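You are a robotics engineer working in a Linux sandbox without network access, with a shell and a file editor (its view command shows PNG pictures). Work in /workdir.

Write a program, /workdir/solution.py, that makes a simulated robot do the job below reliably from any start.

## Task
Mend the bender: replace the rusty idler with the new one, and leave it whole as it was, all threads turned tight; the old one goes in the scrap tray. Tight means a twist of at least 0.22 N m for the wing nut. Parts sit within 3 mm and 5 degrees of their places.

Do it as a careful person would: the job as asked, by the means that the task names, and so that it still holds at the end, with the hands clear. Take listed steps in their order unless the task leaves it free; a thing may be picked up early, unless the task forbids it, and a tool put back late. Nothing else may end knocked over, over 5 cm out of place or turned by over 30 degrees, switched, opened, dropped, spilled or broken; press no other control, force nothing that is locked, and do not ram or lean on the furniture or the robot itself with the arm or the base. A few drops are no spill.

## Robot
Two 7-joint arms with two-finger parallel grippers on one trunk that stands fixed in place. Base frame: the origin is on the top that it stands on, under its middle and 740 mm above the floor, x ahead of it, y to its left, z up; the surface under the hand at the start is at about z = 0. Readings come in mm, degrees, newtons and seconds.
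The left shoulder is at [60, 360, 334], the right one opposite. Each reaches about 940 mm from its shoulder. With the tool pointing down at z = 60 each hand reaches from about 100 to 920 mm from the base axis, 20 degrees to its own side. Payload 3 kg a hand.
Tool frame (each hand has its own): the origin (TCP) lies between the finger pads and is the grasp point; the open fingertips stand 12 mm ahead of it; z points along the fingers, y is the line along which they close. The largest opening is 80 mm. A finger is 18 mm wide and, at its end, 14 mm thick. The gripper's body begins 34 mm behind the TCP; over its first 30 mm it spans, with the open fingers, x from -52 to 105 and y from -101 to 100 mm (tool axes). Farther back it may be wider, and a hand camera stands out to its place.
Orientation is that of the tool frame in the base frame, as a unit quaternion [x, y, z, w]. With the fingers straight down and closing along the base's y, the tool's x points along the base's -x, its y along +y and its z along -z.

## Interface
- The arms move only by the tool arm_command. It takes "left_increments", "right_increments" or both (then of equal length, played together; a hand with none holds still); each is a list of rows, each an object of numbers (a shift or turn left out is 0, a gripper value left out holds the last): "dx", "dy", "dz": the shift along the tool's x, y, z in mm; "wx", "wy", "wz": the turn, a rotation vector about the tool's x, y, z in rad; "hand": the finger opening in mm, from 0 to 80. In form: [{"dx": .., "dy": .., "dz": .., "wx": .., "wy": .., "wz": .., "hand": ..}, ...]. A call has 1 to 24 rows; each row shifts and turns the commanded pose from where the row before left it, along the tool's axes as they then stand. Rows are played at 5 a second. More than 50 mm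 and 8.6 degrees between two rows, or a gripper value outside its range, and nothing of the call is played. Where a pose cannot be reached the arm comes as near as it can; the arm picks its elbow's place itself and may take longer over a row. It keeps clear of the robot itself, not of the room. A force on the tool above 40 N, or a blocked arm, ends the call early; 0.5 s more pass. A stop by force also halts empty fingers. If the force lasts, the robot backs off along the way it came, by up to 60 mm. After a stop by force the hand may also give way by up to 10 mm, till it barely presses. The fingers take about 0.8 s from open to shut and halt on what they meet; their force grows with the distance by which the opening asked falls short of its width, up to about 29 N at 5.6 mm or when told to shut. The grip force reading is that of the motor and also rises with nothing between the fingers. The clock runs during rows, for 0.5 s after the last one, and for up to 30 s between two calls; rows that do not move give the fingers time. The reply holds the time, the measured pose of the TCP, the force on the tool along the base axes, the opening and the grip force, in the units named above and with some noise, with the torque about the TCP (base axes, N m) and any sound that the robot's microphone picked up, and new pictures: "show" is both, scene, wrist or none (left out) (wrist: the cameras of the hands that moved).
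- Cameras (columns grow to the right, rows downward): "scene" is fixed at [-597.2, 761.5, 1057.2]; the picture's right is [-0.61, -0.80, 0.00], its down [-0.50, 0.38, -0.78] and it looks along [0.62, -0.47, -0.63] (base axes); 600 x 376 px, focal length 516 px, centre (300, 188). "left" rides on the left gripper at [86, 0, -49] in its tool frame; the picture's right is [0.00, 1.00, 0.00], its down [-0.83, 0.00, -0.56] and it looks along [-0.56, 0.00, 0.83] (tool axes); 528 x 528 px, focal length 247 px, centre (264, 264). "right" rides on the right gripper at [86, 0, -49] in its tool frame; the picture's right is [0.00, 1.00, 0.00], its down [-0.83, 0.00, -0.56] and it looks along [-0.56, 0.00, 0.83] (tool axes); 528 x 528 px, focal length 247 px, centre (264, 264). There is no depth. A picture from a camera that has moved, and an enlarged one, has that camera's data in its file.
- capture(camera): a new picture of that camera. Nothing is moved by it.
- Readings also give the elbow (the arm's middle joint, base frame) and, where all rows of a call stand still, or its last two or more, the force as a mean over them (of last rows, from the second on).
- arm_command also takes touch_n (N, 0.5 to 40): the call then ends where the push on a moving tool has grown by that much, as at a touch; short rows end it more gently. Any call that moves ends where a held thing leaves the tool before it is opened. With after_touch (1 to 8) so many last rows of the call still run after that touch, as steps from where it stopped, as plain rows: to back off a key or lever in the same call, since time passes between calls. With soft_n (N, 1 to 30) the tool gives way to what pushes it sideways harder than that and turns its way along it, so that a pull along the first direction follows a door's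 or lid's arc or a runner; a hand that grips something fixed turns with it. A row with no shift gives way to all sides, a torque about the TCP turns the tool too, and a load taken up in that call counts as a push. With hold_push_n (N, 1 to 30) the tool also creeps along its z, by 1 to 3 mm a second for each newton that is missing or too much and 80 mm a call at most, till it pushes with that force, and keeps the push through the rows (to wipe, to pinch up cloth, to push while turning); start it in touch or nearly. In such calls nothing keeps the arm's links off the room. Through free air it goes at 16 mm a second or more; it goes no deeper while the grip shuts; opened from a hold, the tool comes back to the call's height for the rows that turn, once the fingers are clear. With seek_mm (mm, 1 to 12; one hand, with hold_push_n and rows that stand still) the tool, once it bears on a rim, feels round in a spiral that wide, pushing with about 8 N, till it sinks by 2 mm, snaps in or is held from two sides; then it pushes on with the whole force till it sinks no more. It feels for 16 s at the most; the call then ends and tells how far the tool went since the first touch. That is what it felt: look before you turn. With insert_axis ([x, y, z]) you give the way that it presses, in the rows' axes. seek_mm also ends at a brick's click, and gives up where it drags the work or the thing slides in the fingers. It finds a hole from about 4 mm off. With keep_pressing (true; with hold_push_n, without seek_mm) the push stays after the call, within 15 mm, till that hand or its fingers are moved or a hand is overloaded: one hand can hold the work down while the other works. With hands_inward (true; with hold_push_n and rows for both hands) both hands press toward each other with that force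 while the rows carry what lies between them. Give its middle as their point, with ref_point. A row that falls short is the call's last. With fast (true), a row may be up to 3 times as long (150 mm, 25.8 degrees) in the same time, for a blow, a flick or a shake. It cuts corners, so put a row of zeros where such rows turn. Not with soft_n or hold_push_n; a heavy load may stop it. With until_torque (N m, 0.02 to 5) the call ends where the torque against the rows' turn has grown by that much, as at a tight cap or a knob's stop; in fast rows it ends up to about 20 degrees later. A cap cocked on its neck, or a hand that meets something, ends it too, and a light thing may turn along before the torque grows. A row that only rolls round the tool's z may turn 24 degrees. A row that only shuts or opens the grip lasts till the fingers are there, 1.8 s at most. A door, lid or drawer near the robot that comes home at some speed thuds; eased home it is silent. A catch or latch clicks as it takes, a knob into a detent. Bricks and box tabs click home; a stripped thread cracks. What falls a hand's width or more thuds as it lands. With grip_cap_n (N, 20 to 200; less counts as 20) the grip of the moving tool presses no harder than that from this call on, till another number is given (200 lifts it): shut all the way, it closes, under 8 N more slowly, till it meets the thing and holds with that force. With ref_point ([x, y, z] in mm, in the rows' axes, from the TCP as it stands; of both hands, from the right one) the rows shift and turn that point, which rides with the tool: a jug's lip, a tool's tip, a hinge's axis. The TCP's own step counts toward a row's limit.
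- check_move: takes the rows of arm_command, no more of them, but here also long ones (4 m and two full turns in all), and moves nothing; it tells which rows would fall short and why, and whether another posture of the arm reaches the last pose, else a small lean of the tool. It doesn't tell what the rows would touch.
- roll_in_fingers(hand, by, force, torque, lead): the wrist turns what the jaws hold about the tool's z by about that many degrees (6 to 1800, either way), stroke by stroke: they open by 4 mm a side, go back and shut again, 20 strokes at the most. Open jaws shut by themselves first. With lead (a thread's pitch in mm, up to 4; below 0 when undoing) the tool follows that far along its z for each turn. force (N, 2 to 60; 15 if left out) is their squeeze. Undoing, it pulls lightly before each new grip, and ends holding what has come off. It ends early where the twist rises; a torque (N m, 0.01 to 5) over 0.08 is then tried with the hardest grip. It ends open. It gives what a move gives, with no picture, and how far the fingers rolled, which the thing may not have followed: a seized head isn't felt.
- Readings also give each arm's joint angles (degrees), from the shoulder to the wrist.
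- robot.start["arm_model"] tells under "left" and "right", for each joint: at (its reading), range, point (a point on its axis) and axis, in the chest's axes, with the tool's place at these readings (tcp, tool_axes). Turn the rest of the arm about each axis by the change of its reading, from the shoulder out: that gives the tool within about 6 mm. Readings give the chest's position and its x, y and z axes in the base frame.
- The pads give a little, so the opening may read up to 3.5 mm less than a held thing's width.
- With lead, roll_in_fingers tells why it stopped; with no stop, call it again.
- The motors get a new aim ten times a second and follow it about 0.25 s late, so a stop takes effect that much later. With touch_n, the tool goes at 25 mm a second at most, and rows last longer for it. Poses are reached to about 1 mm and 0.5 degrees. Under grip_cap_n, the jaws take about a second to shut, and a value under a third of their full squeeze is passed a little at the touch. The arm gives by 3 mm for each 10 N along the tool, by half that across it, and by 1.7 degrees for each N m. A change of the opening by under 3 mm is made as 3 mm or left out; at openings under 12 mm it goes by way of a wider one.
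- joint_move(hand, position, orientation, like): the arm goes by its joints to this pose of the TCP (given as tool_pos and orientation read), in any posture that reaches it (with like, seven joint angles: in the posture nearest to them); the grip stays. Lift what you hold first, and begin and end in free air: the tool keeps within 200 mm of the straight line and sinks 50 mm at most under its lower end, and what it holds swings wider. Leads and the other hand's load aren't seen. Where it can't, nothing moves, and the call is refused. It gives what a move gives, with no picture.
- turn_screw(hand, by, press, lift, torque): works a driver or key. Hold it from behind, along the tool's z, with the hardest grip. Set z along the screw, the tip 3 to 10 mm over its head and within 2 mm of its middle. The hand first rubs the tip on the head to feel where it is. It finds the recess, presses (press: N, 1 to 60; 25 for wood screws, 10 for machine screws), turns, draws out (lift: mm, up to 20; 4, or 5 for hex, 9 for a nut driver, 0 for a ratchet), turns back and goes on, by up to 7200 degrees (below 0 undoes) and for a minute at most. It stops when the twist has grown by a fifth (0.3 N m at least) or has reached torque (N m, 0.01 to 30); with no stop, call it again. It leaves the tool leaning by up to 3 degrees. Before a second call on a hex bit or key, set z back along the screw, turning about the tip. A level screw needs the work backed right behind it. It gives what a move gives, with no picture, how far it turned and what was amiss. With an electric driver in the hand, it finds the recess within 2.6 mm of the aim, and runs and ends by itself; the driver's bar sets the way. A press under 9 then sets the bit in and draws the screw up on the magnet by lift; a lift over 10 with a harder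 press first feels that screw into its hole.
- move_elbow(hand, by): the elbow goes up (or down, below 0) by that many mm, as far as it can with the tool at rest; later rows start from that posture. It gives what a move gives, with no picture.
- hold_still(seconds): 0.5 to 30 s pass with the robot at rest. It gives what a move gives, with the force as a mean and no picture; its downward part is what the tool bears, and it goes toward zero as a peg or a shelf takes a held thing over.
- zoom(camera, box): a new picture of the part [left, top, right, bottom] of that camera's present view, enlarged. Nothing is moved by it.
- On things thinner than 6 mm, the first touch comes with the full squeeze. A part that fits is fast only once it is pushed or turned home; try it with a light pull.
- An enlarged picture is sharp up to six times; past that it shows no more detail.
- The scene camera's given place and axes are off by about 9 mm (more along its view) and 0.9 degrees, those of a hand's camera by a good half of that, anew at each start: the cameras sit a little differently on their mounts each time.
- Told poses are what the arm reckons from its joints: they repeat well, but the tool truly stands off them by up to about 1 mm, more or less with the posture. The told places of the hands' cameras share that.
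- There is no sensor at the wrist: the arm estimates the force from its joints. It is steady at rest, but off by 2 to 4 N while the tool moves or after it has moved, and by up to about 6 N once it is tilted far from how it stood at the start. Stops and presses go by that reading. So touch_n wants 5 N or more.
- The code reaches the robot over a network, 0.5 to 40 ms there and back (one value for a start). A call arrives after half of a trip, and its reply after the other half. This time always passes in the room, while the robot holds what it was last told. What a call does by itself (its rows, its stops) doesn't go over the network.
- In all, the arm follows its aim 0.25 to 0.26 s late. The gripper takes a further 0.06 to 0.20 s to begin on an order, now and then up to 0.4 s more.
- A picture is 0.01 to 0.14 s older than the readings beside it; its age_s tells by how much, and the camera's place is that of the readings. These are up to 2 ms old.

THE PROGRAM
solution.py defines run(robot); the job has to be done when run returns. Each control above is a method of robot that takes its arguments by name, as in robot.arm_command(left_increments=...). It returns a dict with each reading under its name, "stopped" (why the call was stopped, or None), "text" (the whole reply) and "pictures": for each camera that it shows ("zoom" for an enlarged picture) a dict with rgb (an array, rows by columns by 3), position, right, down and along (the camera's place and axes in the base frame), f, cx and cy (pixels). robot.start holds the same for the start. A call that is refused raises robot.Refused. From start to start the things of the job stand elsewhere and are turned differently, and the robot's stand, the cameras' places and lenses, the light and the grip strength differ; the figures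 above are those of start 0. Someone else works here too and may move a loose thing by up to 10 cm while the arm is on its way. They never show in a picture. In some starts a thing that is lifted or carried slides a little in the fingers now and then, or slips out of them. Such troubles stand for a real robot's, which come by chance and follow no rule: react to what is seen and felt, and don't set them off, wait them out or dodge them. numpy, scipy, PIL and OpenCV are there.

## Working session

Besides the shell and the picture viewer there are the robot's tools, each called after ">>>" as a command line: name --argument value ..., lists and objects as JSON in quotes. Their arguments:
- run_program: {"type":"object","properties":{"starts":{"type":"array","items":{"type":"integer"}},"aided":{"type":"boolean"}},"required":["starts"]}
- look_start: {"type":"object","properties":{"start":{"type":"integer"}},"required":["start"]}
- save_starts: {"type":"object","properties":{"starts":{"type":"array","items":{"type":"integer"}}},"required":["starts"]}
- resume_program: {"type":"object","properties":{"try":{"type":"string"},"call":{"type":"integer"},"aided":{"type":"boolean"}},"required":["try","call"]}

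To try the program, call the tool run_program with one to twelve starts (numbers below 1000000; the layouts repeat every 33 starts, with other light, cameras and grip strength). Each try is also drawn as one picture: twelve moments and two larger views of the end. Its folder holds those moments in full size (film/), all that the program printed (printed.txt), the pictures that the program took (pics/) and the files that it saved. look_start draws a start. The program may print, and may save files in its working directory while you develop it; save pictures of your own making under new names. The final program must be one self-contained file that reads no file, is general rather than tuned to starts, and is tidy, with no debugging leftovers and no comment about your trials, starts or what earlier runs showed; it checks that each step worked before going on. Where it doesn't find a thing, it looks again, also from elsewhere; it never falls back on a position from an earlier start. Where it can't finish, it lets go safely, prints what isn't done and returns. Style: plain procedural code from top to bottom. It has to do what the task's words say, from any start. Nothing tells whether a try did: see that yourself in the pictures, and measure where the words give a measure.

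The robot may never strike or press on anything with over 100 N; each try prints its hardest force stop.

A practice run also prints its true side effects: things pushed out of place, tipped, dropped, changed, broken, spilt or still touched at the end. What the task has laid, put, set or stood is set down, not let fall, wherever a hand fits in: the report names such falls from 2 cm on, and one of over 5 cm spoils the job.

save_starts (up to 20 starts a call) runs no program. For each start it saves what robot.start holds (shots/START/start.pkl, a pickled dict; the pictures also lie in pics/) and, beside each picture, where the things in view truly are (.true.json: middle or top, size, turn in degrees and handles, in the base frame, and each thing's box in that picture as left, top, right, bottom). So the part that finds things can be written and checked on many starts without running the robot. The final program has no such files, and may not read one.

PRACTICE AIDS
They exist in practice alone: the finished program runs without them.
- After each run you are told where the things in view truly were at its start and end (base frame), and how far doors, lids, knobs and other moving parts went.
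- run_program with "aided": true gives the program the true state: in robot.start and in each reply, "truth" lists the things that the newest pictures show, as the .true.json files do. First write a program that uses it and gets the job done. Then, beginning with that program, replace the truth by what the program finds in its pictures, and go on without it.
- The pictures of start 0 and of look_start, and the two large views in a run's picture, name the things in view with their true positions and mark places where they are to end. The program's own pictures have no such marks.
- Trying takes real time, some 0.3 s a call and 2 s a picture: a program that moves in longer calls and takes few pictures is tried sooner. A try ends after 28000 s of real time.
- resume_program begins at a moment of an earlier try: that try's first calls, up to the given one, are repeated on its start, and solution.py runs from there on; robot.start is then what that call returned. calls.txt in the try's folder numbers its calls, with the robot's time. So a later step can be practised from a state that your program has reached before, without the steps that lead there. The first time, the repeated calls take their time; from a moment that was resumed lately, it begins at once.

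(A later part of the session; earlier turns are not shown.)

```bash
cd /workdir && cat src/40_handle.py
```

```text
# ---------------------------------------------------------------- choosing grips and spots

def bearing(hand, spot):
    """Direction of a spot from a hand's shoulder."""
    return np.degrees(np.arctan2(*(spot[:2] - SHOULDERS[hand])[::-1]))


def easy_yaw(hand, spot):
    """The yaw at which the last joint stands in the middle of its range."""
    return bearing(hand, spot) + (45 if hand == "right" else -45)


def arm_span(hand, pose):
    """Distance from the shoulder to the wrist."""
    return np.linalg.norm(pose[:3] - 217 * tool_axes(pose)[:, 2] - np.r_[SHOULDERS[hand], 334])


def grips_for(name, hand, tilts, changes=({},)):
    """Grips on an upright part: its hold, with each of the changes to it, at each tilt and turn of the hand."""
    holds = [{"name": name, "hand": hand, "short": 0, "aside": 0, **HOLDS[kind_of(name)], **change} for change in changes]
    return [dict(hold, tilt=tilt, turn=turn) for hold in holds for tilt in tilts for turn in hold["turns"]]


def pose_at(grip, place, yaw):
    """The pose of a grip on its part at a place."""
    origin, axes = frame_of(grip["name"], place)
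    pose = np.r_[origin + grip["height"] * axes[:, 2], yaw, grip["tilt"] + lean_of(kind_of(grip["name"]), place)]
    return shifted(pose, *turned([grip["short"] * np.sign(grip["tilt"]), grip["aside"]], yaw))


def is_open(hand, pose, heights, points, lift):
    """Whether the hand has room at a pose and on its way out, and the pose has not given trouble before."""
    failed = any(np.all(np.abs(pose - other) < [20, 20, 20, 10, 3]) for other in state["failed poses"])
    return not failed and 300 < arm_span(hand, pose) < 802 and clearance(heights, points, [pose, *backed_off(pose, lift)]) > 0


def poses_at(grip, place, heights):
    """Poses of a grip on its part at a place that clear all else, the easiest first."""
    middle = easy_yaw(grip["hand"], place)
    if grip["turn"] is None:
        yaws = middle + np.arange(-150, 151, 5)
    else:
        period = 180 if kind_of(grip["name"]) == "nut" else 360
        yaws = middle + wrap(place[3] + grip["turn"] - middle, period) + period * np.array([-1, 0, 1])
    points = hand_points(grip["opening"])
    rated = []
    for yaw in yaws[np.abs(yaws - middle) <= 150]:
        pose = pose_at(grip, place, yaw)
        if is_open(grip["hand"], pose, heights[0], points, grip["lift"]):
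            roomy = [clearance(wider, points, [pose]) > 0 for wider in heights[1:]]
            rated.append((abs(yaw - middle) - 60 * sum(roomy), pose))
    return [pose for _, pose in sorted(rated, key=lambda pair: pair[0])]


def height_maps(name):
    return [height_map(without=[name], margin=margin) for margin in (2, 6, 14)]


def in_reach(hand, pose, lift):
    raised, hover = backed_off(pose, lift)
    return any(reaches(hand, [*way, raised, pose]) for way in crossings(hand, hover))


def free_spots(name):
    """Places on the bare bench for a part, the handiest for the right arm first."""
    heights = height_map(without=[name], margin=28)
    heights[state["room"] < 14] = 1
    cramped = height_map(without=[name], margin=116) > 50
    yaws = {"plate": (0, 90, 180, 270), "crank": (0, 45, 90, -45)}.get(kind_of(name), (0,))
    rated = []
    for yaw in yaws:
        origin = np.array([0, 0, 0, yaw, 0], float)
        footprint = placed(rim_points(kind_of(name)), origin)
        footprint = np.vstack([footprint, footprint / 2])
        for x in range(150, 481, 15):
            for y in range(-450, 451, 15):
                spot = shifted(origin, x, y)
                reach = np.linalg.norm(spot[:2] - SHOULDERS["right"])
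                finger_room = height_at(state["room"], spot) > 48
                if 305 < reach < 720 and finger_room and height_at(heights, spot[:3] + footprint).max() == 0:
                    crowding = sum(max(130 - np.linalg.norm(spot[:2] - place[:2]), 0)
                                   for other, place in places.items() if other != name and place[2] < 5)
                    rated.append((np.linalg.norm(spot[:2] - places["bender"][:2] - [130, -150])
                                  + 2 * max(340 - reach, 0) + crowding + 150 * height_at(cramped, spot), spot))
    return [spot for _, spot in sorted(rated, key=lambda pair: pair[0])]


def put_poses(grip, targets, heights):
    """Pairs of a target and a pose for it; a nut may face any way there."""
    any_way = kind_of(grip["name"]) == "nut"
    for target in targets:
        for pose in poses_at(dict(grip, turn=None if any_way else grip["turn"], aside=0), target, heights)[:2]:
            yield (np.r_[target[:3], pose[3] - grip["turn"], 0] if any_way else target), pose


def choose_grip(name, targets, grips):
    """The first of the grips that serves both where the part is and at one of the targets, the roomy ones first."""
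    heights = height_maps(name)
    for tight, grip in product((False, True), grips):
        sources = poses_at(grip, places[name], heights if tight else heights[1:])
        pose = next((pose for pose in sources[:12] if in_reach(grip["hand"], pose, grip["lift"])), None)
        if pose is None:
            continue
        goals = islice(put_poses(grip, targets, heights), 6)
        if not targets or any(in_reach(grip["hand"], goal, grip["lift"]) for _, goal in goals):
            return dict(grip, pose=pose)
    return None


# ---------------------------------------------------------------- taking and putting

def descend(hand, pose, force=8, mm=3):
    """Go gently down to a pose; returns how far above it the hand came to bear on something."""
    for _ in range(3):
        if not guarded(hand, pose, mm=mm, touch_n=force):
            break
        lowest = here(hand)[2]
        guarded(hand, shifted(here(hand), z=-1.5), mm=1)
        if here(hand)[2] > lowest - 0.7:
            break
    return here(hand)[2] - pose[2]


def guarded(hand, *way, **options):
    """A move with a part in the fingers: the part has to be there afterwards."""
    stopped = move(hand, *way, **options)
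    check_held()
    return stopped


def check_held():
    grip = state["held"]
    if grip and abs(reading(grip["hand"], "width") - grip["width"]) > 3:
        state["held"] = None
        state["astray"].add(grip["name"])
        state["failed poses"].clear()
        state["ruled out"].clear()
        places[grip["name"]] = np.r_[here(grip["hand"])[:2], 0, places[grip["name"]][3:]]
        raise Setback(f"the {grip['name']} slipped out of the fingers")


def approach(hand, pose, lift):
    """Go to the spot from which a pose is reached; a pose that gives trouble on the way is not tried again."""
    raised, hover = backed_off(pose, lift)
    state["failed poses"].append(pose)
    arrived = travel(hand, hover, then=[raised, pose])
    state["failed poses"].pop()
    return arrived


def reach_down(hand, pose, lift):
    state["failed poses"].append(pose)
    follow(hand, [shifted(pose, z=lift)])
    if move(hand, shifted(pose, z=10), touch_n=12) or move(hand, pose, touch_n=12):
        raise Setback("the fingers met something on the way down")
    follow(hand, [pose])
    state["failed poses"].pop()


def take(grip):
    """Close the fingers on a part, after a last look at it if it lies loose."""
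    name, hand, pose = grip["name"], grip["hand"], grip["pose"]
    if not approach(hand, pose, grip["lift"]):
        raise Setback(f"no way leads to the {name}")
    spread(hand, grip["opening"])
    if not is_seated(name):
        offset = pose[:2] - places[name][:2]
        turn = look_again(hand, name)[3]
        pose = np.r_[places[name][:2] + turned(offset, turn), pose[2], pose[3] + turn, pose[4]]
    reach_down(hand, pose, grip["lift"])
    if abs(shut(hand) - grip["width"]) > 2:
        miss(name, f"the fingers did not close on the {name}")
    state["held"] = dict(grip, load=load_points(name, places[name], shifted(pose, *turned([0, -grip["aside"]], pose[3]))))
    state["parked"].discard(name)
    rep(hand, 'took ' + name)


def lift_out():
    grip = state["held"]
    hand = grip["hand"]
    raised, hover = backed_off(here(hand), grip["lift"])
    if guarded(hand, shifted(here(hand), z=14), mm=2) or guarded(hand, raised, mm=8):
        raise Setback(f"the {grip['name']} does not come free")
    rep(hand, ' lifted')
    follow(hand, [hover])


def carry_to(goals):
    """Carry the held part to just above the first of the (place, pose) pairs that a way leads to."""
    grip = state["held"]
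    untwist(limit=110)
    for place, pose in islice(goals, 12):
        if approach(grip["hand"], pose, grip["lift"]):
            follow(grip["hand"], [shifted(pose, z=grip["lift"])])
            return place, pose
    raise Setback(f"no way leads to a place for the {grip['name']}")


def goals_for(targets):
    return put_poses(state["held"], targets, height_maps(state["held"]["name"]))


def let_go(place):
    grip = state["held"]
    places[grip["name"]], state["held"] = place, None
    play(grip["hand"], [{"hand": grip["opening"]}])
    follow(grip["hand"], backed_off(here(grip["hand"]), grip["lift"]))


def set_down(goals):
    """Stand the held part on the bench or in the tray, at one of the (place, pose) pairs."""
    hand, name = state["held"]["hand"], state["held"]["name"]
    place, pose = carry_to(goals)
    guarded(hand, shifted(pose, z=18), touch_n=12)
    gap = descend(hand, shifted(pose, z=-8), force=6, mm=1.5) - 8
    rep(hand, 'set %s gap %.1f' % (name, gap))
    if gap > 18:
        raise Setback(f"something lies under the {name}")
    state["parked"].add(name)
    let_go(np.r_[place[:2] + here(hand)[:2] - pose[:2], place[2:]])


def seek(hand, push=10, radius=4):
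    """Feel round for the pin under the held part."""
    down = tool_frame(hand)[1].T @ [0, 0, -1]
    play(hand, [{}] * 4, hold_push_n=push, seek_mm=radius, insert_axis=down.tolist())
    rep(hand, ' seek')
    check_held()


def wiggle(hand, swing):
    """Turn the held part to and fro, ever wider, until it sinks."""
    start = here(hand)
    for yaw in np.array([0.3, -0.3, 0.6, -0.6, 1, -1, 0]) * swing:
        for pose in subdivide(here(hand), [np.r_[here(hand)[:3], start[3] + yaw, start[4]]], 1, 8):
            guarded(hand, np.r_[here(hand)[:3], pose[3:]], degrees=min(swing / 3, 3))
            if here(hand)[2] < start[2] - 1.2:
                return


def slide_on(seat):
    """Lower the held part over its pins to its seat; where it hangs, feel for them and wiggle it."""
    hand, kind = state["held"]["hand"], kind_of(state["held"]["name"])
    _, pose = carry_to(goals_for([seat]))
    swings = {"plate": [3, 6, 12], "crank": [12, 25, 48]}.get(kind, [])
    for attempt in range(7):
        gap = descend(hand, np.r_[here(hand)[:2] if attempt else pose[:2], pose[2] - 4, here(hand)[3:]]) - 4
        rep(hand, 'slide %s gap %.1f' % (kind, gap))
        if gap < SEATED_GAPS[kind]:
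            return
        if attempt % 2 == 0 and swings:
            wiggle(hand, swings.pop(0))
            rep(hand, ' wiggled')
        else:
            seek(hand)
    raise Setback(f"the {state['held']['name']} does not go onto its seat")


def press_home():
    """Push the held cap down until it snaps."""
    for _ in range(12):
        guarded("right", shifted(here("right"), z=-2), mm=1)
        rep('right', ' press')
        if "snap" in state["reply"]["text"]:
            return
        if state["reply"]["stopped"] or reading("right", "wrist_force")[2] > 38:
            break
    raise Setback("the cap does not snap on")


def side_pose(name, place, sense, tilt):
    """The pose that holds a part by its side hold; tilting the hand rolls the part with it (sense 1) or against it."""
    origin, axes = frame_of(name, place)
    point = origin + axes @ SIDE_HOLDS[kind_of(name)]["point"]
    easy = easy_yaw("right", point)
    return np.r_[point, easy + wrap(place[3] - 90 * sense - easy), tilt]


def upend_goals(name, sense, tilt, roll, raised):
    """Places on the bare bench, with their poses, for a part that is held by its side hold."""
    hold, heights = SIDE_HOLDS[kind_of(name)], height_map(without=[name], margin=14)
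    for spot in free_spots(name):
        for turn in (0, -45, 45, -90, 90):
            yaw = spot[3] if kind_of(name) == "crank" else easy_yaw("right", spot) + 90 * sense + turn
            place = np.r_[spot[:3], yaw, roll]
            pose = shifted(side_pose(name, place, sense, tilt), z=raised)
            if is_open("right", shifted(pose, z=4), heights, hand_points(hold["opening"]), hold["lift"]):
                yield place, pose
                break


def stand_up(name):
    """Take a part that has fallen over, tilt it towards its foot as far as the hand can, and put it down."""
    hold, place, heights = SIDE_HOLDS[kind_of(name)], places[name], height_map(without=[name], margin=2)
    options = []
    for sense, tilt in product((1, -1), range(-35, 56, 5)):
        end = np.clip(tilt - sense * place[4], -30, 50)
        options.append((place[4] + sense * (end - tilt), sense, tilt, end))
    for roll, sense, tilt, end in sorted(options, key=lambda option: max(abs(option[0]), 12) + 0.1 * abs(option[2] - 10)):
        for raised in (0, 3):
            pose = shifted(side_pose(name, place, sense, tilt), z=raised)
            if is_open("right", pose, heights, hand_points(hold["opening"]), hold["lift"]) and in_reach("right", pose, hold["lift"]):
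                log('upend', name, place, pose, end, roll)
                take(dict(hold, name=name, hand="right", aside=0, pose=pose))
                lift_out()
                state["astray"].add(name)
                return set_down(upend_goals(name, sense, end, roll, raised))
    raise Setback(f"no grip reaches the fallen {name}")


# ---------------------------------------------------------------- the wing nuts

def nut_grip(name, tilt):
    return grips_for(name, "right", [tilt])[0]


def clear_yaws(name):
    """Stretches of yaw (tilt, low, high) in which the hand clears everything at a nut, the best first.

    A tilted hand may have its camera turned away from the shoulder; the wrist manages that best wound clockwise.
    """
    seat, heights, points = seats[name], height_map(without=[name], margin=2), hand_points(HOLDS["nut"]["opening"])
    stretches = []
    for tilt, least, most in ((0, -140, 140), (16, -140, 140), (32, -224, 110)):
        yaws = easy_yaw("right", seat) + np.arange(least, most + 1, 2)
        poses = [pose_at(nut_grip(name, tilt), seat, yaw) for yaw in yaws]
        clear = [clearance(heights, points, [pose]) > 0 and arm_span("right", pose) > 315 for pose in poses]
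        edges = np.flatnonzero(np.diff(np.r_[0, clear, 0])).reshape(-1, 2)
        spans = [yaws[first:last] for first, last in edges if last - first > 25]
        found = [(tilt, max(span[0], span.mean() - 84), min(span[-1], span.mean() + 84)) for span in spans]
        stretches += sorted(found, key=lambda stretch: stretch[1] - stretch[2])
    return stretches


def come_to_nut(grip, place, swing):
    """Bring the hand above a nut's place, at the high end of its swing; returns the pose there, or None.

    A steeply tilted hand has its wrist nearly straight; with the elbow leaning out it does not flip over.
    """
    pose, steep = pose_at(grip, place, swing[2] - 2), swing[0] > 20
    untwist(*((-1, ELBOW_SWIVEL) if steep else ()))
    if not approach("right", pose, grip["lift"]):
        return None
    for _ in range(5 * steep):
        error = reading("right", "joint angles")[2] - ELBOW_SWIVEL
        rep('right', 'elbow')
        if abs(error) < 5:
            break
        state["reply"] = state["robot"].move_elbow(hand="right", by=float(np.clip(0.4 * error, -10, 10)))
    return pose


def narrow_swing(name, yaw):
    """Give up an end of the hand's swing at a nut if the hand has just fallen short of it."""
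    swing, short = state["swing"][name], yaw - here("right")[3]
    if abs(short) > 3:
        swing[2 if short > 0 else 1] -= np.sign(short) * min(abs(short) + 2, swing[2] - swing[1] - 46)


def stroke_to(name, yaw, **options):
    """Turn the held nut to a yaw of the hand, following its thread."""
    start, nut, swing = here("right"), places[name], state["swing"][name]
    rise = (yaw - start[3]) / 360 * THREAD_PITCH
    stopped = move("right", np.r_[start[:2], start[2] + rise, yaw, swing[0]], **options)
    reached = here("right")[3]
    nut[2:4] += (reached - start[3]) * np.array([THREAD_PITCH / 360, 1])
    if not stopped:
        narrow_swing(name, yaw)
    rep('right', 'stroke %.0f %.1f' % (reached - start[3], nut[2]))
    return stopped


def next_hold(wings, start, end):
    """The yaw nearest to `start` at which the fingers can take the hub between the wings, or the wing tips."""
    for yaw in np.linspace(start, end, int(abs(end - start)) + 1)[:-10]:
        if not 20 < abs(wrap(wings - yaw, 180)) < 80:
            return yaw
    return start


def grasp_nut(name, start, end):
    """Swing the open hand back for a stroke from yaw `start` to `end`, and shut it. True if it has the hub.

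    The width tells how the wings stand: pads that shut beside the hub push them to within 21 degrees.
    """
    nut, tilt = places[name], state["swing"][name][0]
    pose = pose_at(nut_grip(name, tilt), nut, next_hold(nut[3], start, end))
    pace = dict(degrees=7) if tilt > 20 else dict(degrees=12 if tilt else 20, fast=True)
    if move("right", shifted((here("right") + pose) / 2, z=2), pose, **pace):
        raise Setback(f"the hand met something at the {name}")
    narrow_swing(name, pose[3])
    pose[3] = here("right")[3]
    if np.abs(here("right") - pose).max() > 1:
        move("right", pose)
    width = shut("right")
    if width < 12:
        miss(name, f"the {name} is not between the fingers")
    slant = wrap(nut[3] - here("right")[3], 180)
    expected = (0, 21) if width < 18 else (70, 90) if width > 35 else (21, 70)
    nut[2:4] += (np.copysign(np.clip(abs(slant), *expected), slant) - slant) * np.array([THREAD_PITCH / 360, 1])
    rep('right', '  grasp %.0f' % slant)
    return width < 18


def comes_off():
    """Pull lightly at the held nut: a free one follows, one on its thread does not."""
    start = here("right")
    move("right", shifted(start, z=4), mm=2)
    free = here("right")[2] - start[2] > 2.2 and reading("right", "width") > 12
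    rep('right', '  pull %.1f' % (here("right")[2] - start[2]))
    if not free:
        move("right", shifted(here("right"), z=-4), mm=2)
    return free


def reach_nut(name):
    """Bring the open hand down round a nut on its stud, leaning as little as leaves it room to swing."""
    for swing in clear_yaws(name):
        grip = nut_grip(name, swing[0])
        pose = come_to_nut(grip, places[name], swing)
        if pose is not None:
            state["swing"][name] = list(swing)
            log('range', np.array(swing))
            spread("right", grip["opening"])
            reach_down("right", pose, grip["lift"])
            return
    raise Setback(f"the hand has no room to turn the {name}")


def unscrew(name):
    """Undo a wing nut stroke by stroke, until it is free in the fingers."""
    reach_nut(name)
    swing, nut, seat = state["swing"][name], places[name], seats[name]
    for _ in range(90):
        by_hub = grasp_nut(name, swing[1], swing[2])
        stroke_to(name, swing[2])
        if by_hub and nut[2] > seat[2] + 6 and comes_off():
            grip, yaw = nut_grip(name, swing[0]), here("right")[3]
            state["held"] = dict(grip, turn=wrap(yaw - nut[3], 180), load=load_points(name, nut, pose_at(grip, nut, yaw)))
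            return
        spread("right", HOLDS["nut"]["opening"])
        if nut[2] > seat[2] + 11:
            break
    raise Setback(f"the {name} does not come off")


def start_thread(name):
    """Set the held nut on its stud and turn it until the thread has caught it."""
    (tilt, low, _), tip, turn = state["swing"][name], shifted(seats[name], z=8), state["held"]["turn"]
    pose = come_to_nut(state["held"], tip, state["swing"][name])
    if pose is None:
        raise Setback(f"no way leads to the stud of the {name}")
    follow("right", [shifted(pose, z=HOLDS["nut"]["lift"])])
    for attempt in range(4):
        gap = descend("right", np.r_[here("right")[:2] if attempt else pose[:2], pose[2] - 4, pose[3:]], force=6, mm=1.5) - 4
        rep('right', 'nut on gap %.1f' % gap)
        if attempt:
            seek("right", push=8, radius=3)
        start = here("right")
        guarded("right", np.r_[start[:2], start[2] - 0.5, max(low, start[3] - 120), tilt])
        rep('right', ' turned')
        guarded("right", shifted(here("right"), z=1.5))
        if not comes_off():
            stroke = here("right")[3] - start[3]
            places[name] = np.r_[tip[:2], tip[2] - 0.5 + stroke / 360 * THREAD_PITCH, here("right")[3] - turn, 0]
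            state["held"] = None
            return
        guarded("right", np.r_[here("right")[:2], pose[2] + 6, pose[3:]])
    raise Setback(f"the {name} does not catch its thread")


def tighten(name):
    """Run a nut down its thread and twist it home; the twist is read as the drop in torque on letting go."""
    swing, nut, seat, hold = state["swing"][name], places[name], seats[name], HOLDS["nut"]
    wanted = 0.4
    for _ in range(90):
        spread("right", hold["opening"])
        by_hub = grasp_nut(name, swing[2], swing[1])
        if nut[2] > seat[2] + 1.6 and not stroke_to(name, swing[1], until_torque=0.8):
            continue
        if stroke_to(name, swing[1], degrees=4, until_torque=0.4 if by_hub else 0.25):
            stroke_to(name, max(here("right")[3] - (8 if by_hub else 3), swing[1]), degrees=2)
        nut[2] = max(nut[2], seat[2])
        loaded = reading("right", "torque")[2]
        play("right", [{"hand": hold["opening"]}])
        twist = loaded - reading("right", "torque")[2]
        log('   twist %.2f' % twist, by_hub)
        if twist > wanted:
            follow("right", backed_off(here("right"), hold["lift"]))
            return
        if twist > 0.12:
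            wanted = max(wanted - 0.04, 0.28)
            nut[3] = here("right")[3] + 25 if by_hub else nut[3]
    raise Setback(f"the {name} does not come tight")
```

```bash
cd /workdir && cat src/50_run.py src/dev.py t_drop.py t_job.py res.sh mk.sh show.sh sumlog.sh
```

```text
# ---------------------------------------------------------------- the job

def pick_up(name, targets, grips):
    """Take a part with one of the grips that also serves at one of the targets; False if there is none."""
    grip = choose_grip(name, targets, grips)
    if grip:
        log('grip', grip['hand'], grip['pose'], [grip[k] for k in ('opening', 'height', 'short', 'aside')])
        take(grip)
        lift_out()
    return bool(grip)


def handy_spots(name, tilt=0):
    """Free spots from which the right hand can take a part again with room to spare."""
    heights = height_maps(name)[1:]
    grip, spots = grips_for(name, "right", [tilt])[0], free_spots(name)
    return list(islice((spot for spot in spots if any(put_poses(grip, [spot], heights))), 40)) or spots


def keep_room(name):
    """Keep a spot free for a big part, so that the small ones do not take it."""
    for spot in handy_spots(name)[:1]:
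        places[f"room for the {name}"] = spot


def relay(name, tilt):
    """Move a part that stands awkwardly to a handy spot, by any grip of either hand."""
    spots, changes = handy_spots(name, tilt), [{}, *SPARE_HOLDS[kind_of(name)]]
    tilts = sorted(range(-35, 61 if kind_of(name) == "idler" else 41, 5), key=abs)
    untwist(limit=25)
    if places[name][1] > 150 and not is_seated(name):
        stand_aside(places[name])
    if not pick_up(name, spots, grips_for(name, "right", tilts, changes)):
        made_way = travel("right", np.array([330, -400, 330, 0, 0]))
        if not (made_way and pick_up(name, spots, grips_for(name, "left", tilts, changes))):
            raise Setback(f"no grip reaches the {name}")
    set_down(goals_for(spots))
    stand_aside(seats["far nut"])


def fetch(name, targets, tilts=PLAIN_TILTS):
    untwist()
    if not pick_up(name, targets, grips_for(name, "right", tilts)):
        relay(name, tilts[0])
        if not pick_up(name, targets, grips_for(name, "right", tilts)):
            raise Setback(f"no grip reaches the {name}")


def park(name):
    kept = [places.pop(f"room for the {name}")] if f"room for the {name}" in places else []
    if name not in state["parked"]:
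        spots = kept + handy_spots(name, state["swing"][name][0] if name in state["swing"] else 0)
        fetch(name, spots)
        set_down(goals_for(spots))


def park_nut(name):
    if is_seated(name):
        unscrew(name)
        lift_out()
        set_down(goals_for(handy_spots(name, state["swing"][name][0])))
    else:
        park(name)


def in_tray(name):
    tray = places["tray"]
    return np.all(np.abs(turned(places[name][:2] - tray[:2], -tray[3])) < [45, 65]) and places[name][2] < 10


def scrap(name):
    tray = places["tray"]
    targets = [np.r_[tray[:2] + turned([x, y], tray[3]), 4, 0, 0] for x in (0, 15, 26) for y in (0, 20, 40, -20)]
    tilts = (*PLAIN_TILTS, 32)
    if not in_tray(name):
        fetch(name, targets, tilts)
    elif name in state["parked"] or places[name][4] or not pick_up(name, targets, grips_for(name, "right", tilts)):
        return
    set_down(goals_for(targets))
    places["tray"], score = refine([photograph("right")], "tray", tray, 10)
    log('tray', places["tray"] - tray, '%.2f' % score)
    if score < 0.15 or not in_tray(name):
        raise Setback("the tray is not where it was")


def fit(name):
    fetch(name, [seats[name]])
    slide_on(seats[name])
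    if name == "cap":
        press_home()
    let_go(seats[name].copy())


def fit_crank(name):
    """Put the crank on its shaft, and turn it to where it pointed before."""
    seat = seats[name]
    if not is_seated(name) or places[name][2] > seat[2]:
        fit(name)
    for _ in range(3):
        guesses = np.array([shifted(seat, yaw=yaw) for yaw in range(-180, 180)])
        scores = match(views_of(places["bender"]), name, guesses, GRAINS[name])
        places[name] = guesses[scores.argmax()]
        log('crank', places[name] - seat, '%.2f' % scores.max())
        if scores.max() < 0.15:
            miss(name, "the crank is not on its shaft")
        if abs(places[name][3] - seat[3]) < 2.5:
            return
        grip = choose_grip(name, [], grips_for(name, "right", PLAIN_TILTS))
        if not grip:
            break
        take(grip)
        guarded("right", shifted(here("right"), yaw=seat[3] - places[name][3]), degrees=4)
        let_go(seat.copy())
    raise Setback("the crank does not point where it did")


def fit_nut(name):
    if is_seated(name):
        reach_nut(name)
    else:
        fetch(name, [], [state["swing"][name][0]])
        start_thread(name)
    tighten(name)


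def free_hands():
    """After a setback: stand a held part on the bench, open the fingers and back away."""
    grip = state["held"]
    if grip:
        try:
            if here(grip["hand"])[2] < 150:
                lift_out()
            if "point" not in grip:
                set_down(goals_for(free_spots(grip["name"])))
        except Setback as setback:
            print(setback)
    if state["held"]:
        descend(grip["hand"], shifted(here(grip["hand"]), z=5 - here(grip["hand"])[2]))
        places[grip["name"]], state["held"] = np.r_[here(grip["hand"])[:2], 0, places[grip["name"]][3:]], None
        state["astray"].add(grip["name"])
    for hand in SHOULDERS:
        if here(hand)[2] < 150:
            spread(hand, float(np.clip(reading(hand, "width") + 12, 52, 72)))
            move(hand, *backed_off(here(hand), 30), touch_n=20)


def recover(name):
    """After a setback: look the bench over anew, find a part that has gone astray and stand it up."""
    stand_aside(seats["far nut"])
    untwist()
    map_bench(overview())
    for _ in range(5):
        if name in state["astray"]:
            search(name)
        if places[name][4] == 0 or (name == "rusty idler" and in_tray(name)):
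            return
        stand_up(name)
    raise Setback(f"the {name} does not stay upright")


def persist(step, *names):
    """Do a step of the job, picking up again after setbacks. True once it is done."""
    for attempt in range(10):
        try:
            if attempt and names:
                recover(*names)
            step(*names)
            state["failed poses"].clear()
            state["ruled out"].clear()
            return True
        except (Setback, state["robot"].Refused) as setback:
            print(setback)
            log('SETBACK', setback)
            rep('right')
            free_hands()
    return False


STEPS = [
    ("take off the cap", park, "cap"), ("take off the crank", park, "crank"),
    ("undo the near wing nut", park_nut, "near nut"), ("undo the far wing nut", park_nut, "far nut"),
    ("take off the top plate", park, "plate"), ("put the rusty idler in the scrap tray", scrap, "rusty idler"),
    ("fit the new idler", fit, "new idler"), ("fit the top plate", fit, "plate"),
    ("tighten the far wing nut", fit_nut, "far nut"), ("tighten the near wing nut", fit_nut, "near nut"),
    ("fit the crank", fit_crank, "crank"), ("press on the cap", fit, "cap"),
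]


def begin(robot):
    places.clear()
    seats.clear()
    state.update({"robot": robot, "reply": robot.start, "yaw": {hand: 0 for hand in SHOULDERS}, "held": None,
                  "wood": {}, "mount": {hand: np.zeros(6) for hand in SHOULDERS}, "bench end": 750,
                  "swing": {}, "parked": set(), "astray": set(), "failed poses": [], "ruled out": []})


def run(robot):
    begin(robot)
    to_do = list(STEPS)
    if persist(survey):
        keep_room("plate")
        while to_do and persist(*to_do[0][1:]):
            del to_do[0]
    persist(overview)
    print("Not done: " + "; ".join(step[0] for step in to_do) if to_do else "The bender is mended.")

# ---- dev
np.set_printoptions(precision=1,suppress=True,linewidth=200)
import json,time as _t
def log(*a):
    with open('log.txt','a') as f: print(*a,file=f)
def rep(hand,tag=''):
    r=state['reply']
    extra=[l[:110] for l in r['text'].split('\n') if not l.startswith(('time','left','right','chest','head pan','stopped','stops so far','truth'))]
    log(tag,'%.0f'%r['time'],here(hand),'F',*r[hand+'_wrist_force'],'Tz',r[hand+'_torque'][2],'w',r[hand+'_width'],[round(v) for v in r[hand+'_joint angles']],'STOP '+str(r['stopped'])[8:80] if r['stopped'] else '',extra or '')
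class Counted:
    def __init__(s,r,n=0): s.r=r;s.n=n;s.start=r.start;s.Refused=r.Refused
    def __getattr__(s,k):
        f=getattr(s.r,k)
        def g(**kw):
            s.n+=1;held=state.get('held');r=None
            if k=='arm_command' and held and DROP and state['tag'] in DROPS and not kw.get('hold_push_n') and state['drops'].get((state['tag'],state['step']),0)<2:
                key=held['hand']+'_increments';rows=kw[key]
                hit=[i for i in range(len(rows)) if RNG.random()<DROP*(0.3 if abs(rows[i].get('dx',0))+abs(rows[i].get('dy',0))+abs(rows[i].get('dz',0))<5 else 1)]
                if hit and 'hand' not in rows[0]:
                    i=hit[0];rows=rows[:i+2];rows[i]=dict(rows[i],hand=held['width']+9);f(**dict(kw,**{key:rows}));s.n+=1
                    r=f(**{key:[{'hand':0}]});r['stopped']='dropped for practice';k2=(state['tag'],state['step']);state['drops'][k2]=state['drops'].get(k2,0)+1
                    log('DROP',held['name'],r[held['hand']+'_tool_pos'])
            if r is None: r=f(**kw)
            if k=='capture' and r.get('truth'): TRUTH[:]=r['truth']
            if k=='capture':
                h=kw['camera'];q=state['reply']
                with open('truth.jsonl','a') as o: o.write(json.dumps(dict(tag=state.get('tag',''),time=q['time'],truth=r.get('truth'),tcp=q[h+'_tool_pos'],quat=q[h+'_orientation'],width=q[h+'_width'],mount=list(state['mount'][h]),places={k:list(v) for k,v in places.items()}))+'\n')
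            return r
        return g
TRUTH=[];RNG=np.random.default_rng()
def true_of(name): return [([round(v) for v in t['centre']],round(t['yaw']),[round(v) for v in t['foot_top_z']]) for t in TRUTH if t['name']==TN[name]]
def dump(i):
    import pickle
    d=dict(i=i,call=state['robot'].n,places=places,seats=seats,state={k:v for k,v in state.items() if k not in('robot',)})
    d['state']['reply']={k:v for k,v in state['reply'].items() if k not in('pictures','truth')}
    d['model']={k:state['robot'].start[k] for k in('arm_model','chest position')}
    pickle.dump(d,open('state_%02d.pkl'%i,'wb'))
def restore(robot,blob):
    import pickle,base64,zlib
    d=pickle.loads(zlib.decompress(base64.b64decode(blob)))
    state.update(d['state']);places.update(d['places']);seats.update(d['seats']);state['robot']=Counted(robot,d['call'])
    robot.start.update(d['model'])
    return d['i']
def true_place(t):
    c=np.array(t['centre'],float);yaw=t['yaw'];z=t['foot_top_z'][0]
    if t['name']=='top plate': return np.r_[c[:2]+turned([14,0],yaw+90),z,yaw+90,0]
    if t['name']=='crank': return np.r_[c[:2]-turned([42.9 if z<5 else 38.5,0],yaw),z,yaw,0]
    if t['name'] in('scrap tray','leaflet'): return np.r_[c[:2],0,yaw+90,0]
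    return np.r_[c[:2],z,yaw,0]
TN={'cap':'shaft cap','crank':'crank','plate':'top plate','near nut':'wing nut','far nut':'wing nut','new idler':'idler','rusty idler':'rusty idler'}
def run(robot):
    try: run0(robot)
    except Exception as e:
        import traceback;log(traceback.format_exc());print('CRASH',repr(e)[:100])
def run0(robot):
    if BLOB: first=restore(robot,BLOB)
    else:
        first=0;begin(Counted(robot))
        if not persist(survey): return
        keep_room("plate")
        log('== surveyed',state['reply']['time'],{k:v for k,v in places.items() if k in('crank','new idler','tray','leaflet')},state['bench end'])
    for i,(text,step,name) in enumerate(STEPS):
        if i<first: continue
        dump(i);t0=_t.process_time();state['tag']=name;state['step']=i;state.setdefault('drops',{})
        if i>=LAST: return
        if not persist(step,name): print('Not done:',text);break
        log('== done',i,text,'cpu %.1f'%(_t.process_time()-t0),'t',state['reply']['time'])
    else: dump(12);print('all done')
    persist(overview)
DROP=0.02;DROPS=('cap','crank','plate','near nut','far nut','rusty idler','new idler')
DROP=0;DROPS=()
#!/bin/bash
# usage: res.sh harness [run step] [last]   -> builds solution.py, prints call to resume at
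cd /workdir; python3 - "$@" <<'PY'
import sys,pickle,base64,zlib
h=sys.argv[1];blob=None;last=int(sys.argv[4]) if len(sys.argv)>4 else 99
if len(sys.argv)>3 and sys.argv[2]!='-':
    b=open('runs/%s/state_%02d.pkl'%(sys.argv[2],int(sys.argv[3])),'rb').read();print('resume',sys.argv[2],'call',pickle.loads(b)['call']);blob=base64.b64encode(zlib.compress(b)).decode()
open('t.py','w').write('BLOB=%r\nLAST=%d\n'%(blob,last)+open(h).read())
PY
./mk.sh
#!/bin/bash
cd /workdir; cat src/[0-9]*.py src/dev.py t.py > solution.py; python3 -c "import ast;ast.parse(open('solution.py').read())"; python3 chk.py
#!/bin/bash
# show.sh run pattern B A max
grep -v "  chk \|posture unsafe" /workdir/runs/$1/log.txt | grep -B${3:-4} -A${4:-4} -m${5:-6} -E "${2:-SETBACK}" | sed -E 's/np.float64//g; s/  +/ /g; s/\[ /[/g' | cut -c1-${W:-175}
#!/bin/bash
# usage: sumlog.sh 'run glob' [pattern]
for d in /workdir/runs/$1; do echo "#### $d"; grep -E "${2:-==|SETB|range|STOP|posture|untwist|set |slide|wiggle|seek|look|nut on|Trace}" $d/log.txt | sed 's/np.float64//g; s/  */ /g' | cut -c1-${W:-170}; done
```

```bash
cd /workdir && for s in 99 116 118; do echo "#### $s"; ./show.sh 042_start$s 'DROP|SETBACK|search|upend|on seat' 0 0 60 | grep -v '^--' | cut -c1-170 | head -40; done
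```

```text
#### 99
search new idler None [231.2 94.8 0. 0. 0. ] 0.68 TRUE [([106, 192, 31], -90, [16, 46]), ([232, 94, 15], -100, [0, 30])]
DROP near nut [119.2, 59.7, 103.8]
SETBACK the near nut slipped out of the fingers
search near nut None None 0.00 TRUE [([120, 242, 65], -90, [53, 77]), ([120, 58, 72], -83, [61, 84])]
 on seat 8 0.49
 on seat 4 0.45
 on seat 0 0.31
search near nut [119.2 59.7 0. 2264.3 0. ] [120.3 59.1 61. -82. 0. ] 0.52 TRUE [([120, 242, 65], -90, [53, 77]), ([120, 58, 72], -83, [61, 84])]
DROP near nut [252.0, -61.9, 88.5]
SETBACK the near nut slipped out of the fingers
search near nut None None 0.00 TRUE [([120, 242, 65], -90, [53, 77]), ([237, -48, 12], -47, [0, 24])]
 on seat 8 0.01
 on seat 4 0.01
 on seat 0 0.01
search near nut [252. -61.8 0. 93.2 0. ] [237. -48.1 0. 133.1 0. ] 0.56 TRUE [([120, 242, 65], -90, [53, 77]), ([237, -48, 12], -47, [0, 24])]
DROP plate [240.5, 63.3, 145.9]
SETBACK the plate slipped out of the fingers
search plate None None 0.00 TRUE [([213, 47, 30], -52, [0, 60])]
 on seat 0 -0.02
 on seat 14 -0.01
search plate [240.4 63.3 0. 0. 0. ] [206.4 40.8 0. 216.8 0. ] 0.64 TRUE [([213, 47, 30], -52, [0, 60])]
SETBACK the plate is not where it was
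search plate None None 0.00 TRUE [([213, 47, 30], -52, [0, 60])]
 on seat 0 -0.00
 on seat 14 -0.00
search plate [206.4 40.8 0. 216.8 0. ] [209.8 43.1 0. 215.3 0. ] 0.44 TRUE [([213, 47, 30], -52, [0, 60])]
SETBACK the plate is not where it was
search plate None None 0.00 TRUE [([213, 47, 30], -52, [0, 60])]
 on seat 0 -0.00
 on seat 14 0.02
search plate [209.8 43.1 0. 215.3 0. ] [232.5 59.1 0. 35.3 0. ] 0.43 TRUE [([213, 47, 30], -52, [0, 60])]
SETBACK the plate is not where it was
search plate None None 0.00 TRUE [([213, 47, 30], -52, [0, 60])]
 on seat 0 -0.03
 on seat 14 0.03
search plate [232.5 59.1 0. 35.3 0. ] [136.3 151.2 61. 0. 0. ] 0.23 TRUE [([213, 47, 30], -52, [0, 60])]
 on seat 0 -0.04
 on seat 14 -0.01
search plate (300, -100) [227.7 59.8 0. 37.8 0. ] 0.40 TRUE [([213, 47, 30], -52, [0, 60])]
SETBACK the plate is not where it was
#### 116
search new idler None [101.5 222.9 0. 0. 0. ] 0.75 TRUE [([156, 42, 31], -90, [16, 46]), ([102, 223, 15], -9, [0, 30])]
DROP cap [405.2, -225.3, 32.2]
SETBACK the cap slipped out of the fingers
search cap None None 0.00 TRUE [([410, -225, 10], -175, [0, 19])]
 on seat 5 0.00
search cap [405.2 -225.3 0. 0.1 0. ] [410.2 -224.3 0. 0. 0. ] 0.65 TRUE [([410, -225, 10], -175, [0, 19])]
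DROP cap [405.3, -224.4, 13.9]
DROP near nut [162.9, -85.4, 126.8]
SETBACK the near nut slipped out of the fingers
search near nut None None 0.00 TRUE [([170, 92, 65], -90, [53, 77]), ([170, -92, 72], -27, [61, 84])]
 on seat 8 0.50
 on seat 4 0.46
 on seat 0 0.35
search near nut [164.5 -86.5 0. 2324.5 0. ] [169.9 -91.3 61. -25.9 0. ] 0.53 TRUE [([170, 92, 65], -90, [53, 77]), ([170, -92, 72], -27, [61, 84])]
DROP far nut [169.8, 92.3, 89.2]
SETBACK the far nut slipped out of the fingers
search far nut None None 0.00 TRUE [([170, 92, 72], 27, [61, 84]), ([390, -345, 12], 21, [0, 24])]
 on seat 8 0.46
 on seat 4 0.46
 on seat 0 0.38
search far nut [169.8 92.3 0. 2362.5 0. ] [169.7 92.7 61. 27.1 0. ] 0.49 TRUE [([170, 92, 72], 27, [61, 84]), ([390, -345, 12], 21, [0, 24])]
DROP far nut [169.6, 92.7, 90.7]
SETBACK the far nut slipped out of the fingers
search far nut None None 0.00 TRUE [([170, 92, 72], -163, [61, 84]), ([390, -345, 12], 21, [0, 24])]
 on seat 8 0.44
 on seat 4 0.47
 on seat 0 0.40
search far nut [169.5 92.7 0. 195.4 0. ] [169.7 92.7 57. 17.1 0. ] 0.50 TRUE [([170, 92, 72], -163, [61, 84]), ([390, -345, 12], 21, [0, 24])]
DROP new idler [103.0, 221.2, 69.7]
SETBACK the new idler slipped out of the fingers
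search new idler None None 0.00 TRUE [([156, 42, 31], -90, [16, 46]), ([98, 219, 15], -9, [0, 30])]
search new idler [102.3 223.5 0. 0. 0. ] None 0.00 TRUE [([156, 42, 31], -90, [16, 46]), ([98, 219, 15], -9, [0, 30])]
 on seat 0 0.03
search new idler (300, -100) [165.2 28.9 12. 215.6 90. ] 0.30 TRUE [([156, 42, 31], -90, [16, 46]), ([98, 219, 15], -9, [0, 30])]
upend new idler [165.2 28.9 12. 215.6 90. ] [156.5 41.1 35. 125.6 20. ] -30.0 40.0
DROP new idler [380.1, -413.1, 268.4]
SETBACK the new idler slipped out of the fingers
search new idler None None 0.00 TRUE [([402, -416, 20], 72, [-6, 46]), ([98, 219, 15], -9, [0, 30])]
 on seat 0 0.00
search new idler [382.9 -411.5 0. 196.4 90. ] [388.5 -409.4 0. 74.8 90. ] 0.34 TRUE [([402, -416, 20], 72, [-6, 46]), ([98, 219, 15], -9, [0, 30])]
#### 118
search new idler None [265.3 105.3 0. 0. 0. ] 0.66 TRUE [([106, 192, 31], -90, [16, 46]), ([267, 105, 15], 111, [0, 30])]
DROP crank [360.1, -253.0, 19.6]
DROP far nut [358.2, -33.7, 116.9]
SETBACK the far nut slipped out of the fingers
search far nut None None 0.00 TRUE [([358, -29, 12], 165, [0, 24]), ([150, -30, 12], 145, [0, 24])]
 on seat 8 0.00
 on seat 4 0.00
 on seat 0 0.00
search far nut [361.8 -32.9 0. 2298.4 0. ] [358.3 -27.8 0. 345.2 0. ] 0.39 TRUE [([358, -29, 12], 165, [0, 24]), ([150, -30, 12], 145, [0, 24])]
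DROP rusty idler [220.8, 117.0, 176.2]
SETBACK the rusty idler slipped out of the fingers
search rusty idler None None 0.00 TRUE [([238, 160, 15], 51, [0, 30])]
 on seat 0 0.00
search rusty idler [220.8 117.3 0. -0. 0. ] [236.8 160. 0. 0. 0. ] 0.58 TRUE [([238, 160, 15], 51, [0, 30])]
SETBACK something lies under the rusty idler
SETBACK something lies under the rusty idler
DROP rusty idler [239.2, 226.0, 37.0]
SETBACK something lies under the rusty idler
search rusty idler None None 0.00 TRUE [([198, 27, 22], 32, [-4, 48])]
 on seat 0 0.00
search rusty idler [195.9 28.2 0. 0. 0. ] [200.4 27.1 0. 0. 0. ] 0.46 TRUE [([198, 27, 22], 32, [-4, 48])]
SETBACK something lies under the rusty idler
DROP new idler [105.2, 106.9, 65.4]
SETBACK the new idler slipped out of the fingers
search new idler None None 0.00 TRUE [([106, 192, 31], -90, [16, 46]), ([106, 108, 31], -110, [16, 46])]
 on seat 0 0.41
search new idler [105.3 108.1 0. 0. 0. ] [105.1 107.9 16. -0. 0. ] 0.44 TRUE [([106, 192, 31], -90, [16, 46]), ([106, 108, 31], -110, [16, 46])]
DROP new idler [104.3, 108.1, 74.6]
SETBACK the new idler slipped out of the fingers
search new idler None None 0.00 TRUE [([106, 192, 31], -90, [16, 46]), ([106, 108, 31], -103, [16, 46])]
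 on seat 0 0.41
search new idler [104.3 108.1 0. -0. 0. ] [105.1 107.9 16. -0. 0. ] 0.44 TRUE [([106, 192, 31], -90, [16, 46]), ([106, 108, 31], -103, [16, 46])]
DROP plate [299.6, -76.7, 161.2]
SETBACK the plate slipped out of the fingers
search plate None None 0.00 TRUE [([282, -81, 10], -90, [0, 20])]
 on seat 0 -0.03
 on seat 14 -0.04
search plate [299.6 -76.7 0. 0. 0. ] [268.9 -81.2 0. 180.3 0. ] 0.71 TRUE [([282, -81, 10], -90, [0, 20])]
SETBACK the fingers met something on the way down
SETBACK the fingers met something on the way down
```

```bash
cd /workdir && grep -n -A14 "DROP new idler \[103" runs/042_start116/log.txt | sed -E 's/np.float64//g; s/  +/ /g; s/\[ /[/g' | cut -c1-200; for s in 101 107 129 111; do echo "#### $s"; ./show.sh 042_start$s 'DROP|SETBACK|search .* \[|upend' 0 0 80 | grep -v '^--' | cut -c1-170 | awk '!seen[$0]++' | tail -7; done
```

```text
201:DROP new idler [103.0, 221.2, 69.7]
202-SETBACK the new idler slipped out of the fingers
203- 978 [102.3 223.5 63.1 106. -19.7] F -2.2 -0.8 -0.1 Tz -0.26 w 0.0 [71, 30, 15, 131, 10, 2, -33] STOP for practice 
204-locate tray [212.5 -318.1 0. 0.3 0. ] 0.49
205-search new idler None None 0.00 TRUE [([156, 42, 31], -90, [16, 46]), ([98, 219, 15], -9, [0, 30])]
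206- chk [122. 227.2 195. 10.8 15. ] row 2, 3 (row 2: the arm would meet the other arm; short by 90.0 mm and 4.0 degre
207- chk [122. 227.2 195. 10.8 15. ] row 2, 3 (row 2: the arm would meet the other arm; short by 90.0 mm and 4.0 degre
208- chk [122. 227.2 195. 10.8 15. ] row 4, 5 (row 4: the arm would meet the other arm; short by 68.0 mm and 10.0 degr
209- chk [122. 227.2 195. 10.8 15. ] row 4, 5 (row 4: the arm would meet the other arm; short by 68.0 mm and 10.0 degr
210- chk [122. 227.2 195. 10.8 15. ] row 4, 5 (row 4: the arm would meet the other arm; short by 30.0 mm and 3.0 degre
211- chk [122. 227.2 195. 10.8 15. ] row 4, 5 (row 4: the arm would meet the other arm; short by 30.0 mm and 3.0 degre
212- chk [122. 227.2 195. 10.8 15. ] row 4, 5 (row 4: the arm would meet the other arm; short by 27.0 mm and 1.0 degre
213- chk [122. 227.2 195. 10.8 15. ] row 4, 5 (row 4: the arm would meet the other arm; short by 27.0 mm and 1.0 degre
214- chk [122. 227.2 260. 10.8 15. ] row 2, 3 (row 2: the arm would meet the other arm; short by 62.0 mm and 3.0 degre
215- chk [122. 227.2 260. 10.8 15. ] row 2, 3 (row 2: the arm would meet the other arm; short by 62.0 mm and 3.0 degre
#### 101
SETBACK the cap slipped out of the fingers
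search cap None None 0.00 TRUE [([187, 100, 103], -89, [93, 113])]
search cap [186.9 99.4 0. -0. 0. ] [186.7 99.9 97. -0. 0. ] 0.34 TRUE [([187, 100, 103], -89, [93, 113])]
DROP cap [255.8, -60.2, 127.5]
search cap None None 0.00 TRUE [([279, -10, 10], 112, [0, 19])]
search cap [255.8 -60.2 0. -0. 0. ] [280.2 -9.8 0. 0. 180. ] 0.43 TRUE [([279, -10, 10], 112, [0, 19])]
SETBACK no grip reaches the fallen cap
#### 107
DROP crank [136.3, 151.1, 97.5]
SETBACK the crank does not come free
DROP far nut [216.0, 117.3, 266.3]
SETBACK the far nut slipped out of the fingers
search far nut None None 0.00 TRUE [([266, 74, 8], -8, [-6, 21]), ([240, 32, 12], -71, [0, 24])]
search far nut [214. 118.4 0. 2296.9 0. ] [265. 65.7 0. 171.6 121. ] 0.30 TRUE [([266, 74, 8], -8, [-6, 21]), ([240, 32, 12], -71, [0, 24])]
SETBACK no grip reaches the fallen far nut
#### 129
search new idler None [70.9 228.9 0. 0. 0. ] 0.67 TRUE [([156, 142, 31], -90, [16, 46]), ([71, 230, 15], 171, [0, 30])]
DROP far nut [220.7, -1.6, 147.2]
SETBACK the far nut slipped out of the fingers
search far nut None None 0.00 TRUE [([279, 143, 8], 156, [-4, 21]), ([420, 45, 12], -93, [0, 24])]
search far nut [220.7 -1.6 0. 2365.5 0. ] [275.2 132. 0. 163.8 90. ] 0.30 TRUE [([279, 143, 8], 156, [-4, 21]), ([420, 45, 12], -93, [0, 24])]
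SETBACK no grip reaches the fallen far nut
#### 111
search new idler None [30.5 165.9 0. 0. 0. ] 0.60 TRUE [([106, 192, 31], -90, [16, 46]), ([29, 167, 15], 19, [0, 30])]
DROP crank [273.7, 105.9, 266.8]
SETBACK the crank slipped out of the fingers
search crank None None 0.00 TRUE [([385, 260, 12], -70, [-4, 29])]
search crank [273.2 106. 0. -2.1 0. ] [399.9 299.8 0. 287.2 90. ] 0.40 TRUE [([385, 260, 12], -70, [-4, 29])]
SETBACK no grip reaches the fallen crank
```

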